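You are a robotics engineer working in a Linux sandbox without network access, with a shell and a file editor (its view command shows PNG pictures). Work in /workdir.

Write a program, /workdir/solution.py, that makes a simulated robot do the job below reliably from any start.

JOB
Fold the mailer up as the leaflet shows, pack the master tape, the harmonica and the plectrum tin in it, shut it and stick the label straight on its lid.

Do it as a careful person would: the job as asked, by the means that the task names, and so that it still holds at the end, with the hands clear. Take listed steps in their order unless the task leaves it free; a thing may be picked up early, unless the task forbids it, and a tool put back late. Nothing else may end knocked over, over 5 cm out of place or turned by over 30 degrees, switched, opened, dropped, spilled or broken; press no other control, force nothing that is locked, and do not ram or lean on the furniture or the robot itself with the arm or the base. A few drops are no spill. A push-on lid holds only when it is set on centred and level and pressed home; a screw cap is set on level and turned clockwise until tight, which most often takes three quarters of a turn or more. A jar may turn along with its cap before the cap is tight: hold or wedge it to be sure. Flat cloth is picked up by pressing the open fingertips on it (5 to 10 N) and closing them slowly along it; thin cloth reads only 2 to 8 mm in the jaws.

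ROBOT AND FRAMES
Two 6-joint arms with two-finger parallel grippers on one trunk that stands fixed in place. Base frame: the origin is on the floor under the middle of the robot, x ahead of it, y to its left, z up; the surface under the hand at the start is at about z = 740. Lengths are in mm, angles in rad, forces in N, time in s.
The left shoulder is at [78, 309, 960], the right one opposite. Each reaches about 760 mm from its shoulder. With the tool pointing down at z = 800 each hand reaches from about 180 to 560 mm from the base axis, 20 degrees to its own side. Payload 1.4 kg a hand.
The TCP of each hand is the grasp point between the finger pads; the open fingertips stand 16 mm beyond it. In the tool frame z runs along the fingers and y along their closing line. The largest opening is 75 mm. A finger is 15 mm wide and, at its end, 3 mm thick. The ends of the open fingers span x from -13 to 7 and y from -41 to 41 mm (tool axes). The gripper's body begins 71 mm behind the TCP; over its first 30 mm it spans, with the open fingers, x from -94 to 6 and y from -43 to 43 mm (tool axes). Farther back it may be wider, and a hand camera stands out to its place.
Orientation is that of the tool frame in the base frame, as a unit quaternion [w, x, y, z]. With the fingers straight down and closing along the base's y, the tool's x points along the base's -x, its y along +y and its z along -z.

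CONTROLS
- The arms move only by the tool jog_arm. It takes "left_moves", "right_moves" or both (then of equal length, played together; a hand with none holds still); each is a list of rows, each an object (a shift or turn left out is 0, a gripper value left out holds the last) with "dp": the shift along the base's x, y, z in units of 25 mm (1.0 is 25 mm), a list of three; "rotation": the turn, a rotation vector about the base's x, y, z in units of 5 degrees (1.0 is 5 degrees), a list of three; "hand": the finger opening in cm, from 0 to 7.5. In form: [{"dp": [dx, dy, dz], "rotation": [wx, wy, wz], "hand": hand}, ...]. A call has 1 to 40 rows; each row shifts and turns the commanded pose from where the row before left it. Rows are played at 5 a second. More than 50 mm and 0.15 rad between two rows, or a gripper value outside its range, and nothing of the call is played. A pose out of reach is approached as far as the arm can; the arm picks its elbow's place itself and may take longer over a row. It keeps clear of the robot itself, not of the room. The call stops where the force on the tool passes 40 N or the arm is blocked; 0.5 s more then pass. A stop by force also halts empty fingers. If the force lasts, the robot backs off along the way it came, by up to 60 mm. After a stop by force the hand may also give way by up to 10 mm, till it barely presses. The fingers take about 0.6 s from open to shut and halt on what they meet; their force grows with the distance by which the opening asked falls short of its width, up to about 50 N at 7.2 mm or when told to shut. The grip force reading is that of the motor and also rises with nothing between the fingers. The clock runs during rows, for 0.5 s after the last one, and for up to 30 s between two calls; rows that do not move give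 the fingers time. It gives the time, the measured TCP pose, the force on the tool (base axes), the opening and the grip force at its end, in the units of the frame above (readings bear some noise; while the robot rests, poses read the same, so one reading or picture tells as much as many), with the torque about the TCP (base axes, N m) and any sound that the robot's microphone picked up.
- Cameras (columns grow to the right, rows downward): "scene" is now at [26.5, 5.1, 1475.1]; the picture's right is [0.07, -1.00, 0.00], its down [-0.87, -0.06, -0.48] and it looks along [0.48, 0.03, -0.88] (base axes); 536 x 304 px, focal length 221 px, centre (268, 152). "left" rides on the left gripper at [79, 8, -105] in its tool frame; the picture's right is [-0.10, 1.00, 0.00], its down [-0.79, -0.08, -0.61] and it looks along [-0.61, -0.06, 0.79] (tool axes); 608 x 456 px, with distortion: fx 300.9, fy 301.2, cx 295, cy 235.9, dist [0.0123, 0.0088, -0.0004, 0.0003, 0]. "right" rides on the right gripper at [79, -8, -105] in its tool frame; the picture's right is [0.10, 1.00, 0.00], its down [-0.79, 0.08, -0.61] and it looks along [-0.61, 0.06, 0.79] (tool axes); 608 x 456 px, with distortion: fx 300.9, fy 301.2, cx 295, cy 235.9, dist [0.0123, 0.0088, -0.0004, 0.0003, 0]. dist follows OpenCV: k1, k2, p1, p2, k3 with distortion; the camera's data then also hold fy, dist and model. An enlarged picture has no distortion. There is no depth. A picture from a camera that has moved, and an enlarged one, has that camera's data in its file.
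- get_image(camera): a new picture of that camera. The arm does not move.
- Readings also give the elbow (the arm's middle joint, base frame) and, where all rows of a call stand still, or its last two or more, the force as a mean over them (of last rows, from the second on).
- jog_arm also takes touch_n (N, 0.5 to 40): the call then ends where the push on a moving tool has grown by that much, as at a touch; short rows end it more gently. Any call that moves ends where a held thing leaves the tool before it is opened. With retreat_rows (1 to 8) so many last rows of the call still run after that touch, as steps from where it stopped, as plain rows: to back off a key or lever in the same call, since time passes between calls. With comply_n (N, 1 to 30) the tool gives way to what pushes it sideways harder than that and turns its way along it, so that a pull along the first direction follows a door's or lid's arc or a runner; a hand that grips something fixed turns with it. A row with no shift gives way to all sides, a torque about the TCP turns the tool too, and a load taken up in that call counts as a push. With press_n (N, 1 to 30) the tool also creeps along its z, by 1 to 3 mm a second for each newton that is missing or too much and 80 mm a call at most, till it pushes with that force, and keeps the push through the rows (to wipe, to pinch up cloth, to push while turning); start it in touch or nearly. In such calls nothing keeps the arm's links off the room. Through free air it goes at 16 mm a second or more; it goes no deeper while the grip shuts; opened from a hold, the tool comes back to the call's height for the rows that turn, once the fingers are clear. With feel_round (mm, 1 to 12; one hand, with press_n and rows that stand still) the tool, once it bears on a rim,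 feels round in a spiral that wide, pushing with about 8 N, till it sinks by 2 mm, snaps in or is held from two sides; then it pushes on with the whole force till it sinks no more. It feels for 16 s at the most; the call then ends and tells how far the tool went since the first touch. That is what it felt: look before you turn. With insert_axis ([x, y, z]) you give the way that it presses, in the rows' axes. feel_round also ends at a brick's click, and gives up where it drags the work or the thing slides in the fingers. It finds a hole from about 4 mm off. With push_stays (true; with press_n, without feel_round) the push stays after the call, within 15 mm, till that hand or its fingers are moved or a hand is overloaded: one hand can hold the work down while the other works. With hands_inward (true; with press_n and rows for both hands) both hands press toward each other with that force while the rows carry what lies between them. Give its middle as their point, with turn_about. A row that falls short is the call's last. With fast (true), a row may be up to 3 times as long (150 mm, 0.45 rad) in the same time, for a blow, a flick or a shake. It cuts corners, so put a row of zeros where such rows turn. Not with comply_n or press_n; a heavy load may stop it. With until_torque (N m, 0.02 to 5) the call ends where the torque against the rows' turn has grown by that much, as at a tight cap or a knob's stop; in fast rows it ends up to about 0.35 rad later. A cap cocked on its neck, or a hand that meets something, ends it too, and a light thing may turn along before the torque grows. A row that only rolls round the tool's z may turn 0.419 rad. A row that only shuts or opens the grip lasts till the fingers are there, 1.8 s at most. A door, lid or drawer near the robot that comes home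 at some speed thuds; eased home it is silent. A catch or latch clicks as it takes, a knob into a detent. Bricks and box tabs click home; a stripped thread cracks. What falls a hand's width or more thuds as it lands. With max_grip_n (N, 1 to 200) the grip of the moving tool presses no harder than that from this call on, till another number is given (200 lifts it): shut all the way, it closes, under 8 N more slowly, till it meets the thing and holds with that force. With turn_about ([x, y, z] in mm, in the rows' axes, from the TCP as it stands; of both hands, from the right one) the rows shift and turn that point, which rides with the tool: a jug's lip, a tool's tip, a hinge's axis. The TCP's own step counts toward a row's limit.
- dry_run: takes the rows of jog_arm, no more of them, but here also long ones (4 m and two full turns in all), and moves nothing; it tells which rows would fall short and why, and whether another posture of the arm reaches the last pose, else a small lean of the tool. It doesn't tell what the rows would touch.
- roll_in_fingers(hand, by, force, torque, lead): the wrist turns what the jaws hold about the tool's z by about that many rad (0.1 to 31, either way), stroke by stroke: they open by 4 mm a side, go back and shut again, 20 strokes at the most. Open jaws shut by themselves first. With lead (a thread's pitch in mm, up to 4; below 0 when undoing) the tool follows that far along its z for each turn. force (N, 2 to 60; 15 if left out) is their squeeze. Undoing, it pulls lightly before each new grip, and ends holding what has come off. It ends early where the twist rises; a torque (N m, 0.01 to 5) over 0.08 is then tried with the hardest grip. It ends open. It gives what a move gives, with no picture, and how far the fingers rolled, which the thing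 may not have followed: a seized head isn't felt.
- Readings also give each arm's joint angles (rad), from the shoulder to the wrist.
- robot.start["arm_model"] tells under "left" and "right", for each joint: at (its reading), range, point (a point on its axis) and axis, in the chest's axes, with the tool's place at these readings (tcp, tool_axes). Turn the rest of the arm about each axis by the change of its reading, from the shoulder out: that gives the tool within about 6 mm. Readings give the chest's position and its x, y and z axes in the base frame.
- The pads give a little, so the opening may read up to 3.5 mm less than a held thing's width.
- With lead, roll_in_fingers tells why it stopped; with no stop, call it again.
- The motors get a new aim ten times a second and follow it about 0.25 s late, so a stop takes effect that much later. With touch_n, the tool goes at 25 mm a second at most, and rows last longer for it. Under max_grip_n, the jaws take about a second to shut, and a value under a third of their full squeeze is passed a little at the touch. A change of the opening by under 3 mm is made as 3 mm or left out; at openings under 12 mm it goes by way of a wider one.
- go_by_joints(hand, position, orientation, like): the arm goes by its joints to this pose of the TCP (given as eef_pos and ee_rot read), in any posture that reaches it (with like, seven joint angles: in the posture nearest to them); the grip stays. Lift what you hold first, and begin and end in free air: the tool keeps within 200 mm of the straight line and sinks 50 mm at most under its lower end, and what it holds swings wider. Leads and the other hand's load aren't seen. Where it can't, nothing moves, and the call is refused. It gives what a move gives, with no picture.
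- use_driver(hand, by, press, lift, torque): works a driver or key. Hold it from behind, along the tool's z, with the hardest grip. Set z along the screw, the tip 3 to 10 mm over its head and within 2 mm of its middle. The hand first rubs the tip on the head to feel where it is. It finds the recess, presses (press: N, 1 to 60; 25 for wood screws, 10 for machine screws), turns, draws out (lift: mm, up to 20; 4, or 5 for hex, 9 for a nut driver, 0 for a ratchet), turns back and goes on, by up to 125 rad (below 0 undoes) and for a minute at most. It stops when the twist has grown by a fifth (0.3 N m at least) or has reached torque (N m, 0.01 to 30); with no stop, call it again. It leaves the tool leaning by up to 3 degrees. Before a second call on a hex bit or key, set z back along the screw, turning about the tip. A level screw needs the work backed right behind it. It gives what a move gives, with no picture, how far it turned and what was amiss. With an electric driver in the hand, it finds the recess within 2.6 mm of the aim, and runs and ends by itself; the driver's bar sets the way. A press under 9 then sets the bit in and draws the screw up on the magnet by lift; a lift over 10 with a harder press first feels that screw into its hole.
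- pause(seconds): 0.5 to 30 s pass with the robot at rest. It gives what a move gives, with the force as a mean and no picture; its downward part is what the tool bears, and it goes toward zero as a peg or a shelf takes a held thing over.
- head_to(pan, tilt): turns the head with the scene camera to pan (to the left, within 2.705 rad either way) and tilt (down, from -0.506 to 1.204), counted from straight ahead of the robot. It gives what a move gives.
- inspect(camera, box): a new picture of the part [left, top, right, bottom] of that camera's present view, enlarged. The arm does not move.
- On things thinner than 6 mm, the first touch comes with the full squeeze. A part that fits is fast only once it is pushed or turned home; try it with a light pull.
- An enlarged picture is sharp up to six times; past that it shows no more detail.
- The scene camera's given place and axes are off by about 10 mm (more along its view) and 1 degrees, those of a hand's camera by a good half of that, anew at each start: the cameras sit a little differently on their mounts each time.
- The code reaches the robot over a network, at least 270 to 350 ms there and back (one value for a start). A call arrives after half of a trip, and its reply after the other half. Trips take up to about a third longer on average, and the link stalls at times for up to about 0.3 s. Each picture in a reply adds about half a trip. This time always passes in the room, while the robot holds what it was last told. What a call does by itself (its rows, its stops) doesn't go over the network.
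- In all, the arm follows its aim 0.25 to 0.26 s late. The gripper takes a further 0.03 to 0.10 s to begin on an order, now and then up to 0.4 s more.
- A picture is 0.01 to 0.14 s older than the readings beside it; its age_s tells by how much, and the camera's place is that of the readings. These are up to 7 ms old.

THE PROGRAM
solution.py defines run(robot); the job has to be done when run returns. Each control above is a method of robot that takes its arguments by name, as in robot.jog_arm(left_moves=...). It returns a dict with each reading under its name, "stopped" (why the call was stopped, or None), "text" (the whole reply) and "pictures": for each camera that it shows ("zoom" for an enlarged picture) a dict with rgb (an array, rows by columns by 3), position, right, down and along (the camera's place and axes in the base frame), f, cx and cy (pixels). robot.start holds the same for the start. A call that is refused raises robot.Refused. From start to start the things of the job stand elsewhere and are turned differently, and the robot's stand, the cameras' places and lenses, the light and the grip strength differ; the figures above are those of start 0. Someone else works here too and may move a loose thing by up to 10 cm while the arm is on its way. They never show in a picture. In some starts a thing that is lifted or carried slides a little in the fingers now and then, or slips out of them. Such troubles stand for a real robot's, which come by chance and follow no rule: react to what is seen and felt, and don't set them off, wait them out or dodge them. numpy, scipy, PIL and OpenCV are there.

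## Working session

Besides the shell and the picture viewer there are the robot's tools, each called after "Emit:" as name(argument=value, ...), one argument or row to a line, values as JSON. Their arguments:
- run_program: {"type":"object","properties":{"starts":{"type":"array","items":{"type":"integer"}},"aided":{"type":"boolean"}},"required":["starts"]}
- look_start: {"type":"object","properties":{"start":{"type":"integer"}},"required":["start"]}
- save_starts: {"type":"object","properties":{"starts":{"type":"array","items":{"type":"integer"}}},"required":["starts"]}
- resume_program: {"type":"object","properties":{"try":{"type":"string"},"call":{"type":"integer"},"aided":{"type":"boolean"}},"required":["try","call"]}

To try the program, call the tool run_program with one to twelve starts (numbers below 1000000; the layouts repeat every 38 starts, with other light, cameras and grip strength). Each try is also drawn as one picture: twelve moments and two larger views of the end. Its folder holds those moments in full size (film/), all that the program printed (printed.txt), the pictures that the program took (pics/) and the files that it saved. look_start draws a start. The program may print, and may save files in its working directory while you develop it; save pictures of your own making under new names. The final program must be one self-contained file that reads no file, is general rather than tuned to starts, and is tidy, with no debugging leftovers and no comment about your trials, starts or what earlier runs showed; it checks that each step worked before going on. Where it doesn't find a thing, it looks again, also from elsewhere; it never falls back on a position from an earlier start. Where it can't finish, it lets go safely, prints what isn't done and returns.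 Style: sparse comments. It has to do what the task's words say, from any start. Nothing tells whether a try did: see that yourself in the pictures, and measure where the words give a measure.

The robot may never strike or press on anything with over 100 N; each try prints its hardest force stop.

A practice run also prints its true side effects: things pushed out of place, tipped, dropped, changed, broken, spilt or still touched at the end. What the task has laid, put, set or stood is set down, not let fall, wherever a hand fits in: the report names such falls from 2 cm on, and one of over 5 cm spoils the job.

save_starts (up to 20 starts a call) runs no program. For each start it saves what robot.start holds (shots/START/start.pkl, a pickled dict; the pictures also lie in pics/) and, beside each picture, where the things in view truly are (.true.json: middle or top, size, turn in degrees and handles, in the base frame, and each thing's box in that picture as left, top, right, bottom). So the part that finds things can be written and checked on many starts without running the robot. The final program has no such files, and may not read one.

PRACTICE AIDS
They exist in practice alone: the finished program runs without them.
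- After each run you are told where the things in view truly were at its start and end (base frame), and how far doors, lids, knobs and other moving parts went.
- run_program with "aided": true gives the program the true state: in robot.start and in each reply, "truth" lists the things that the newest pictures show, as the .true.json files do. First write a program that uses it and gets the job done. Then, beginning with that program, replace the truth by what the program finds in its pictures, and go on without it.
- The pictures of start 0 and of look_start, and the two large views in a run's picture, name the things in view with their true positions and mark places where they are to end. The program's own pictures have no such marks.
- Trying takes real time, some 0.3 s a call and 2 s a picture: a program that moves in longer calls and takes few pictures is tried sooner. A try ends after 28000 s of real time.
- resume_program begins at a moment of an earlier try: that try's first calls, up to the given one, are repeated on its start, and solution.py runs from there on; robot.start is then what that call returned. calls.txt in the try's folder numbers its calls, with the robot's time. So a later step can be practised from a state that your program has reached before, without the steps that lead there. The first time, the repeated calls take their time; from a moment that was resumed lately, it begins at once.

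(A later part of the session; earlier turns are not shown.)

View /workdir/view/a.png

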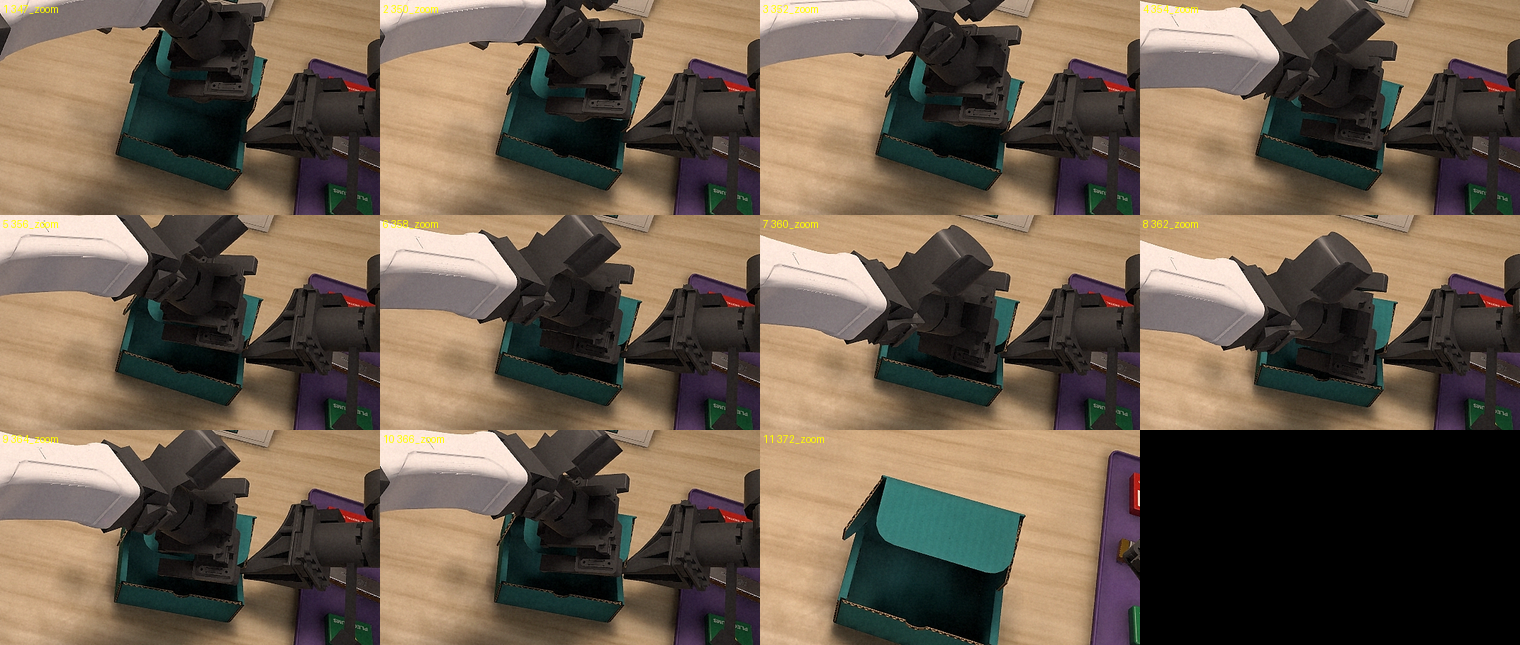

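```bash
cd /workdir; wc -l *.py
```

```text
   20 an1.py
   25 an2.py
   14 an3.py
   12 an4.py
   11 an5.py
   10 an6.py
   11 an7.py
   12 an8.py
  142 arm.py
   63 check.py
   68 dev.py
   57 dev2.py
    7 draw.py
   50 fake.py
   27 geo.py
   95 kin.py
   26 layouts.py
  120 lid.py
  191 model.py
   19 mont.py
   16 opt.py
    6 recs.py
   23 rect.py
  323 rig.py
   12 solution.py
    6 start21.py
   18 t1.py
   25 t2.py
   11 t3.py
   11 t4.py
  280 task.py
 1711 total
```

```bash
cd /workdir; cat kin.py model.py arm.py
```

```text
import numpy as np
from scipy.spatial.transform import Rotation as Rot

SIDE = {'left': 1, 'right': -1}
Q_LOW = np.array([-2.583, -1.536, 0.035, -1.536, 0.035, -2.059])
Q_HIGH = np.array([3.019, 2.059, 3.054, 1.536, 3.107, 2.059])


def unit(v):
    v = np.asarray(v, float)
    return v / np.linalg.norm(v)


def rot(axis, deg):
    return Rot.from_rotvec(unit(axis) * np.radians(deg)).as_matrix()


def rx(a):
    c, s = np.cos(a), np.sin(a)
    return np.array([[1, 0, 0], [0, c, -s], [0, s, c]])


def ry(a):
    c, s = np.cos(a), np.sin(a)
    return np.array([[c, 0, s], [0, 1, 0], [-s, 0, c]])


def rz(a):
    c, s = np.cos(a), np.sin(a)
    return np.array([[c, -s, 0], [s, c, 0], [0, 0, 1]])


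def pose(p, R=None):
    T = np.eye(4)
    T[:3, 3] = p
    if R is not None:
        T[:3, :3] = R
    return T


def apply(T, p):
    return np.asarray(p, float) @ T[:3, :3].T + T[:3, 3]


def inv(T):
    return pose(-T[:3, :3].T @ T[:3, 3], T[:3, :3].T)


def rotvec(R):
    return Rot.from_matrix(R).as_rotvec()


def turn(v):
    return Rot.from_rotvec(v).as_matrix()


def tool_axes(z, x):
    z = unit(z)
    x = unit(np.asarray(x, float) - z * np.dot(x, z))
    return np.column_stack([x, np.cross(z, x), z])


def chain(hand, q):
    """Joint points, joint axes and the tool pose for six joint angles."""
    s = SIDE[hand]
    steps = [((60, 300 * s, 960), rz, -s * q[0], (0, 0, -s)),
             ((20, 0, 0), ry, q[1], (0, 1, 0)),
             ((0, 0, 264), ry, q[2] - np.pi / 2, (0, 1, 0)),
             ((245, 0, 60), ry, q[3] - np.pi / 2, (0, 1, 0)),
             ((0, 0, -74), rx, s * (q[4] - np.pi / 2), (s, 0, 0)),
             ((0, 0, -35.3), rz, s * q[5], (0, 0, s))]
    p, R, points, axes = np.zeros(3), np.eye(3), [], []
    for shift, f, angle, axis in steps:
        p = p + R @ shift
        R = R @ f(angle)
        points.append(p)
        axes.append(R @ axis)
    return np.array(points), np.array(axes), pose(p + R @ (-44, 0, -131), R @ np.diag([-1., 1, -1]))


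def ik(hand, T):
    """Joint angles for a tool pose and the margin (rad) to the nearest limit."""
    s = SIDE[hand]
    w = apply(T, (-44, 0, -166.3)) - (60, 300 * s, 960)
    heading = np.arctan2(w[1], w[0])
    M = rz(-heading) @ T[:3, :3] @ np.diag([-1., 1, -1])
    pitch, yaw, roll = np.arctan2(M[0, 2], M[2, 2]), -np.arcsin(np.clip(M[1, 2], -1, 1)), np.arctan2(M[1, 0], M[1, 1])
    a, b = np.hypot(w[0], w[1]) - 20 + 74 * np.sin(pitch), w[2] + 74 * np.cos(pitch)
    fore, d = np.hypot(245, 60), np.hypot(a, b)
    c = (d * d - 264 ** 2 - fore ** 2) / (2 * 264 * fore)
    bend = np.arccos(np.clip(c, -1, 1))
    q1 = np.arctan2(a, b) - np.arctan2(fore * np.sin(bend), 264 + fore * np.cos(bend))
    q2 = bend + np.arctan2(60, 245)
    q = np.array([-s * heading, q1, q2, pitch + np.pi - q1 - q2, np.pi / 2 + s * yaw, s * roll])
    return q, min((q - Q_LOW).min(), (Q_HIGH - q).min(), bend if c < 1 else 1 - c)
import cv2
from scipy.ndimage import map_coordinates
from kin import *


def mirrored(points, sx=1, sy=1):
    return [(x * sx, y * sy) for x, y in points]


def both_sides(half):
    return half + mirrored(half[::-1], -1)


def both_ends(half):
    return half + mirrored(half[::-1], 1, -1)


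def make_panels():
    """name: (parent, point on the crease, axis of the crease, outline); x to the right, y toward the lid."""
    panels = {
        'floor': (None, None, None, both_sides([(83.3, -56.5), (83.3, 56.5)])),
        'front': ('floor', (0, -56.5), (-1, 0), both_sides([(80, -56.5), (80, -127.4), (11, -127.4), (9.5, -122), (5.5, -118)])),
        'back': ('floor', (0, 56.5), (1, 0), both_sides([(80, 56.5), (80, 127.2)])),
        'lid': ('back', (0, 127.2), (1, 0), both_sides([(72.3, 127.2), (72.3, 237.2)])),
        'tuck': ('lid', (0, 237.2), (1, 0), both_sides([(67, 237.2), (67, 278), (64.5, 288), (59, 295), (52, 299.5), (43, 301.3)]))}
    ear = [(80, 59.2), (127.5, 59.2), (131.7, 63.5), (131.7, 109.5), (106.5, 123.5), (80, 125.4)]
    wing = [(72.3, 129.5), (83, 130.5), (93, 134.5), (105, 143), (118, 157), (133.2, 175.5), (133.2, 208), (72.3, 229.5)]
    for s, n in ((-1, 'L'), (1, 'R')):
        for name, parent, x, outline in (
                ('outer', 'floor', 83.3, both_ends([(83.3, 56.5), (91, 57.9), (154.3, 57.9)])),
                ('top', 'outer' + n, 154.3, both_ends([(154.3, 53.7), (161.1, 53.6)])),
                ('inner', 'top' + n, 161.1, both_ends([(161.1, 53.6), (228.7, 50.8)])),
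                ('fear', 'front', 80, mirrored(ear, 1, -1)), ('bear', 'back', 80, ear), ('wing', 'lid', 72.3, wing)):
            panels[name + n] = (parent, (s * x, 0), (0, -s), mirrored(outline, s))
    return panels


PANELS = make_panels()
CARD = 1.0


def panel_poses(angles):
    out = {'floor': pose((0, 0, CARD))}
    for name, (parent, point, axis, _) in PANELS.items():
        if parent:
            a = np.radians(angles.get(name, 0))
            R = rx(a * axis[0]) if axis[0] else ry(a * axis[1])
            p = np.array([*point, 0.])
            out[name] = out[parent] @ pose(p - R @ p, R)
    return out


def make_samples(step=4):
    out = {}
    for name, (_, _, _, outline) in PANELS.items():
        a = np.array(outline, float)
        b = np.roll(a, -1, 0)
        way = np.sign(np.sum(a[:, 0] * b[:, 1] - a[:, 1] * b[:, 0]))
        rows = []
        for p, q in zip(a, b):
            n = int(np.linalg.norm(q - p) / step)
            d = unit(q - p)
            rows += [(*(p + (q - p) * (i + .5) / n), 0, *d * way, 0) for i in range(n)]
        out[name] = np.array(rows)
    return out


def make_cloud(outline, step=10):
    outline = np.array(outline, 'f4')
    lo, hi = outline.min(0), outline.max(0)
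    xs, ys = (np.linspace(a, b, int((b - a) / step) + 2) for a, b in zip(lo, hi))
    return np.array([(x, y, 0) for x in xs for y in ys if cv2.pointPolygonTest(outline, (float(x), float(y)), True) > -3])


SAMPLES = make_samples()
CLOUDS = {name: make_cloud(panel[3]) for name, panel in PANELS.items()}


class View:
    def __init__(self, pic):
        self.rgb = pic['rgb']
        self.T = pose(pic['position'], np.column_stack([pic['right'], pic['down'], pic['along']]))
        self.T[:3, :3] = Rot.from_matrix(self.T[:3, :3]).as_matrix()
        self.f = np.array([pic['f'], pic.get('fy', pic['f'])])
        self.c = np.array([pic['cx'], pic['cy']]) - .5
        self.k = pic.get('dist', [0, 0, 0, 0, 0])
        self.size = self.rgb.shape[1::-1]
        smooth = cv2.GaussianBlur(self.rgb.astype('f4'), (0, 0), .8)
        r, g, b = np.moveaxis(smooth, -1, 0)
        self.smooth = smooth
        self.chroma = (g + b) / 2 - r
        self.teal = (self.chroma > .09 * (r + g + b) + 2) & (g - r > .09 * (r + g + b) + 2) & (b - r > .4 * (g - r))

    def project(self, points, T=None):
        c = apply(inv(self.T if T is None else T), points)
        xy = c[..., :2] / np.maximum(c[..., 2:], 10)
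        r2 = np.minimum(np.sum(xy ** 2, -1, keepdims=True), 4)
        k1, k2, p1, p2 = self.k[:4]
        skew = 2 * xy * (xy @ (p2, p1))[..., None] + r2 * (p2, p1)
        return (xy * (1 + k1 * r2 + k2 * r2 ** 2) + skew) * self.f + self.c

    def rays(self, pixels):
        xy = (np.asarray(pixels, float) - self.c) / self.f
        r2 = np.sum(xy ** 2, -1, keepdims=True)
        xy = xy / (1 + self.k[0] * r2 + self.k[1] * r2 ** 2)
        return np.concatenate([xy, np.ones_like(r2)], -1) @ self.T[:3, :3].T

    def on_level(self, pixels, z):
        d = self.rays(pixels)
        return self.T[:3, 3] + d * ((z - self.T[2, 3]) / d[..., 2:])

    def sample(self, image, pixels, order=1):
        return map_coordinates(image, [pixels[..., 1], pixels[..., 0]], order=order, mode='nearest')

    def inside(self, pixels, margin=2):
        return np.all((pixels > margin) & (pixels < np.array(self.size) - 1 - margin), -1)


def silhouette(view, box, angles, T=None):
    mask = np.zeros(view.size[::-1], np.uint8)
    for name, P in panel_poses(angles).items():
        outline = np.array([(x, y, 0) for x, y in PANELS[name][3]])
        uv = view.project(apply(box @ P, outline), T)
        cv2.fillPoly(mask, [np.round(uv * 8).astype(np.int32)], 1, shift=3)
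    return mask


def find_edges(view, box, angles, reach, T=None, names=None):
    """Points of the model's outline, and where the teal ends beside each of them in the picture."""
    mask = silhouette(view, box, angles, T)
    found = {}
    steps = np.arange(-reach - 3, reach + 3.1, .5)
    for name, P in panel_poses(angles).items():
        if names and name not in names:
            continue
        s = SAMPLES[name]
        uv = view.project(apply(box @ P, s[:, :3]), T)
        d = view.project(apply(box @ P, s[:, :3] + s[:, 3:]), T) - uv
        n = d[:, ::-1] * (1, -1) / (np.linalg.norm(d, axis=1, keepdims=True) + 1e-9)
        a, b = (view.sample(mask, uv + k * n, 0).astype(int) for k in (2.5, -2.5))
        n = n * (b - a)[:, None]
        ok = (a != b) & view.inside(uv) & (view.sample(mask, uv + 6 * n, 0) == 0)
        if not ok.any():
            continue
        line = uv[ok, None] + steps[:, None] * n[ok, None]
        chroma, teal = view.sample(view.chroma, line), view.sample(view.teal.astype('f4'), line) > .5
        fall = (chroma[:, 4:-8] - chroma[:, 8:-4])
        good = teal[:, :-12] & ~teal[:, 12:] & view.inside(line[:, 12:]) & view.inside(line[:, :-12])
        if view.hidden is not None:
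            good &= view.sample(view.hidden, line[:, 12:], 0) == 0
        i = np.argmax(fall * good / (1 + (steps[6:-6] / reach) ** 2), 1).clip(1, fall.shape[1] - 2)
        j = np.arange(len(i))
        lo, mid, hi = fall[j, i - 1], fall[j, i], fall[j, i + 1]
        shift = steps[6:-6][i] + .25 * np.clip((lo - hi) / np.minimum(lo - 2 * mid + hi, -1e-3), -2, 2)
        keep = good[j, i] & (mid > 3)
        found[name] = (s[ok][keep, :3], n[ok][keep], (uv[ok] + shift[:, None] * n[ok])[keep], ok.sum())
    return found


def edge_errors(view, box, angles, edges, T=None):
    poses = panel_poses(angles)
    out = [np.sum((view.project(apply(box @ poses[name], p), T) - uv) * n, 1) for name, (p, n, uv, _) in edges.items()]
    return np.concatenate(out + [np.zeros(0)])


def fit(views, state, sigma, reaches=(16, 10, 6, 4, 3, 3), names=None):
    """Robust fit of parameters x; state(x) gives the box pose, its angles and the camera poses."""
    sigma = np.asarray(sigma, float)
    x = np.zeros(len(sigma))
    for reach in reaches:
        box, angles, cams = state(x * sigma)
        edges = [find_edges(v, box, angles, reach, T, names) for v, T in zip(views, cams)]

        def errors(y):
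            box, angles, cams = state(y * sigma)
            return np.concatenate([edge_errors(v, box, angles, e, T) for v, e, T in zip(views, edges, cams)])
        for _ in range(3):
            e = errors(x)
            J = np.column_stack([(errors(x + .01 * d) - e) * 100 for d in np.eye(len(x))])
            w = .1 / (1 + (e / (reach / 3)) ** 2) ** 2 * (3 / reach) ** 2
            H = J.T @ (J * w[:, None]) + np.eye(len(x))
            x = x - np.linalg.solve(H, J.T @ (w * e) + x)
    e = errors(x)
    total = sum(v[3] for d in edges for v in d.values())
    return x * sigma, np.linalg.inv(H) * np.outer(sigma, sigma), int(np.sum(np.abs(e) < 1.5)), total


def nudge(x):
    return pose(x[:3], turn(np.radians(x[3:6])))

View.hidden = None
from model import *
from functools import lru_cache

TABLE = 740.
HANDS = ('left', 'right')
FRICTION = np.radians([.38, 1.3, .9, .6, .65, .65])
STIFFNESS = np.array([80., 80., 80., 10., 10., 10.])
DELAY = np.array([.3, .3, .3, .75, .75, .75])
FINGER = [(16, -4, 2.5), (-8, -28, 6), (-35, -54, 19), (-49, -78, 27), (-51, -93, 28), (-66, -93, 28)]
TIP = np.array([1., 0, 16])
MODEL_MEAN = np.r_[np.zeros(18), 0, 0, .08, .3, .3, .1, -.15, -.08, -.03, 0, -.05, -.07]
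MODEL_SIGMA = np.r_[[10] * 3, 1, 1, 1.5, 1.5, 1, 1, 3, 2, 2, [4] * 3, [.5] * 3, .02, .05, .08, .15, .15, .1, [.1] * 6]


def block(x, y, z):
    return np.array([(a, b, c) for a in x for b in y for c in z], float)


BALL = np.vstack([np.eye(3), -np.eye(3), block(*[(-.58, .58)] * 3)])


def hand_parts(opening):
    """Convex pieces of the gripper and its camera, in the tool frame."""
    parts = []
    for s in (-1, 1):
        cuts = [block((x, 6), (s * opening / 2, s * (opening / 2 + t)), (z,)) for z, x, t in FINGER]
        parts += [np.vstack(pair) for pair in zip(cuts, cuts[1:])]
    return parts + [block((-94, 6), (-44, 44), (-66, -86)), block((-73, -15), (-29, 29), (-86, -140)),
                    block((-94, -70), (-16, 16), (-86, -104)), block((-20, 70), (-12, 12), (-113, -123)),
                    block((66, 98), (-22, 22), (-102, -134))]


def filled(part, step=20):
    """Points throughout a piece that is given by its eight corners."""
    p = part.reshape(2, 2, 2, 3)
    for axis in range(3):
        a, b = np.moveaxis(p, axis, 0)
        p = np.moveaxis(np.linspace(a, b, int(np.abs(b - a).max() / step) + 2), 0, axis)
    return p.reshape(-1, 3)


@lru_cache(None)
def hand_points(opening):
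    return np.vstack([filled(p) for p in hand_parts(opening)])


def arm_points(hand, q, opening):
    points, _, T = chain(hand, q)
    spine = [*points[1:5], apply(T, (-44, 0, -140))]
    links = [np.linspace(a, b, n)[:, None] + r * BALL for a, b, n, r in zip(spine, spine[1:], (8, 9, 3, 3), (45, 42, 38, 33))]
    return np.vstack([apply(T, hand_points(round(opening)))] + [p.reshape(-1, 3) for p in links])


def gravity_torque(points, axes, T):
    masses = ((1, (points[1] + points[2]) / 2, 1.4), (2, (points[2] + points[3]) / 2, 1.), (3, points[4], .45),
              (4, points[5], .4), (5, apply(T, (-30, 0, -100)), .8))
    out = np.zeros(6)
    for last, c, m in masses:
        d = c - points[:last + 1]
        out[:last + 1] += .00981 * m * (d[:, 0] * axes[:last + 1, 1] - d[:, 1] * axes[:last + 1, 0])
    return out


def between(A, B, t):
    return pose(A[:3, 3] + t * (B[:3, 3] - A[:3, 3]), turn(t * rotvec(B[:3, :3] @ A[:3, :3].T)) @ A[:3, :3])


def gap(A, B):
    return np.linalg.norm(A[:3, 3] - B[:3, 3]), np.degrees(np.linalg.norm(rotvec(A[:3, :3] @ B[:3, :3].T)))


def read_pose(reply, hand):
    w = reply[hand + '_ee_rot']
    return pose(reply[hand + '_eef_pos'], Rot.from_quat([*w[1:], w[0]]).as_matrix())


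class Arm:
    """One arm: what its motors read, where that truly puts the hand, and what to command."""

    def __init__(self, hand, reply):
        self.hand, self.side = hand, SIDE[hand]
        self.model = MODEL_MEAN.copy()
        self.command = read_pose(reply, hand)
        self.read(reply)
        self.grip = self.opening
        self.way = np.zeros(6)
        self.aim = self.at
        self.push = np.zeros(3)
        self.sightings, self.fingers, self.lost = [], None, False

    def read(self, reply):
        self.q = ik(self.hand, read_pose(reply, self.hand))[0]
        self.lag = ik(self.hand, self.command)[0] - self.q
        self.opening = reply[self.hand + '_opening']
        self.felt = np.array(reply.get(self.hand + '_mean force', reply[self.hand + '_wrist_force']))

    def true_pose(self, q, way, model=None):
        m = self.model if model is None else model
        off = m[6:12] + m[18:24] * gravity_torque(*chain(self.hand, q)) + m[24:] * way
        centre = pose((380, 0, 800))
        return centre @ nudge(m[:6]) @ inv(centre) @ chain(self.hand, q + np.radians(off))[2]

    @property
    def slack(self):
        return np.clip(np.degrees(self.lag) / .4, -1, 1)

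    @property
    def at(self):
        return self.true_pose(self.q, self.slack)

    def joints_for(self, T, way=0):
        N = T
        for _ in range(3):
            q, margin = ik(self.hand, N)
            N = N @ inv(self.true_pose(q, way)) @ T if margin > -.3 and np.allclose(chain(self.hand, q)[2], N, atol=1) else N
        return ik(self.hand, N)

    def margin(self, T):
        return self.joints_for(T)[1]

    def yielding(self, q, force):
        """How far each motor has to be driven past q for the fingertips to push with this force."""
        points, axes, T = chain(self.hand, q)
        return np.cross(axes, apply(T, TIP) - points) @ force / 1000 / STIFFNESS

    def rows(self, poses, pushes):
        """Commanded poses that lead the joints' friction and delay, so that the hand itself follows the given ones."""
        path, drive = [self.q], []
        for T, push in zip(poses, pushes):
            q = self.joints_for(T, self.way)[0]
            self.way = np.clip(self.way + (q - path[-1]) / np.radians(.12), -1, 1)
            path.append(q)
            drive.append(q + FRICTION * self.way + self.yielding(q, push))
        for i in range(len(drive) - 1):
            drive[i] += DELAY * (path[i + 2] - path[i]) / 2
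        return [chain(self.hand, np.clip(u, Q_LOW + .004, Q_HIGH - .004))[2] for u in drive]

    def links(self):
        points, _, _ = chain(self.hand, self.q)
        shift = self.at[:3, 3] - chain(self.hand, self.q)[2][:3, 3]
        return [np.vstack([points[i] + shift + r * BALL, points[i + 1] + shift + r * BALL])
                for i, r in ((1, 50), (2, 62), (3, 62), (4, 50))]
```

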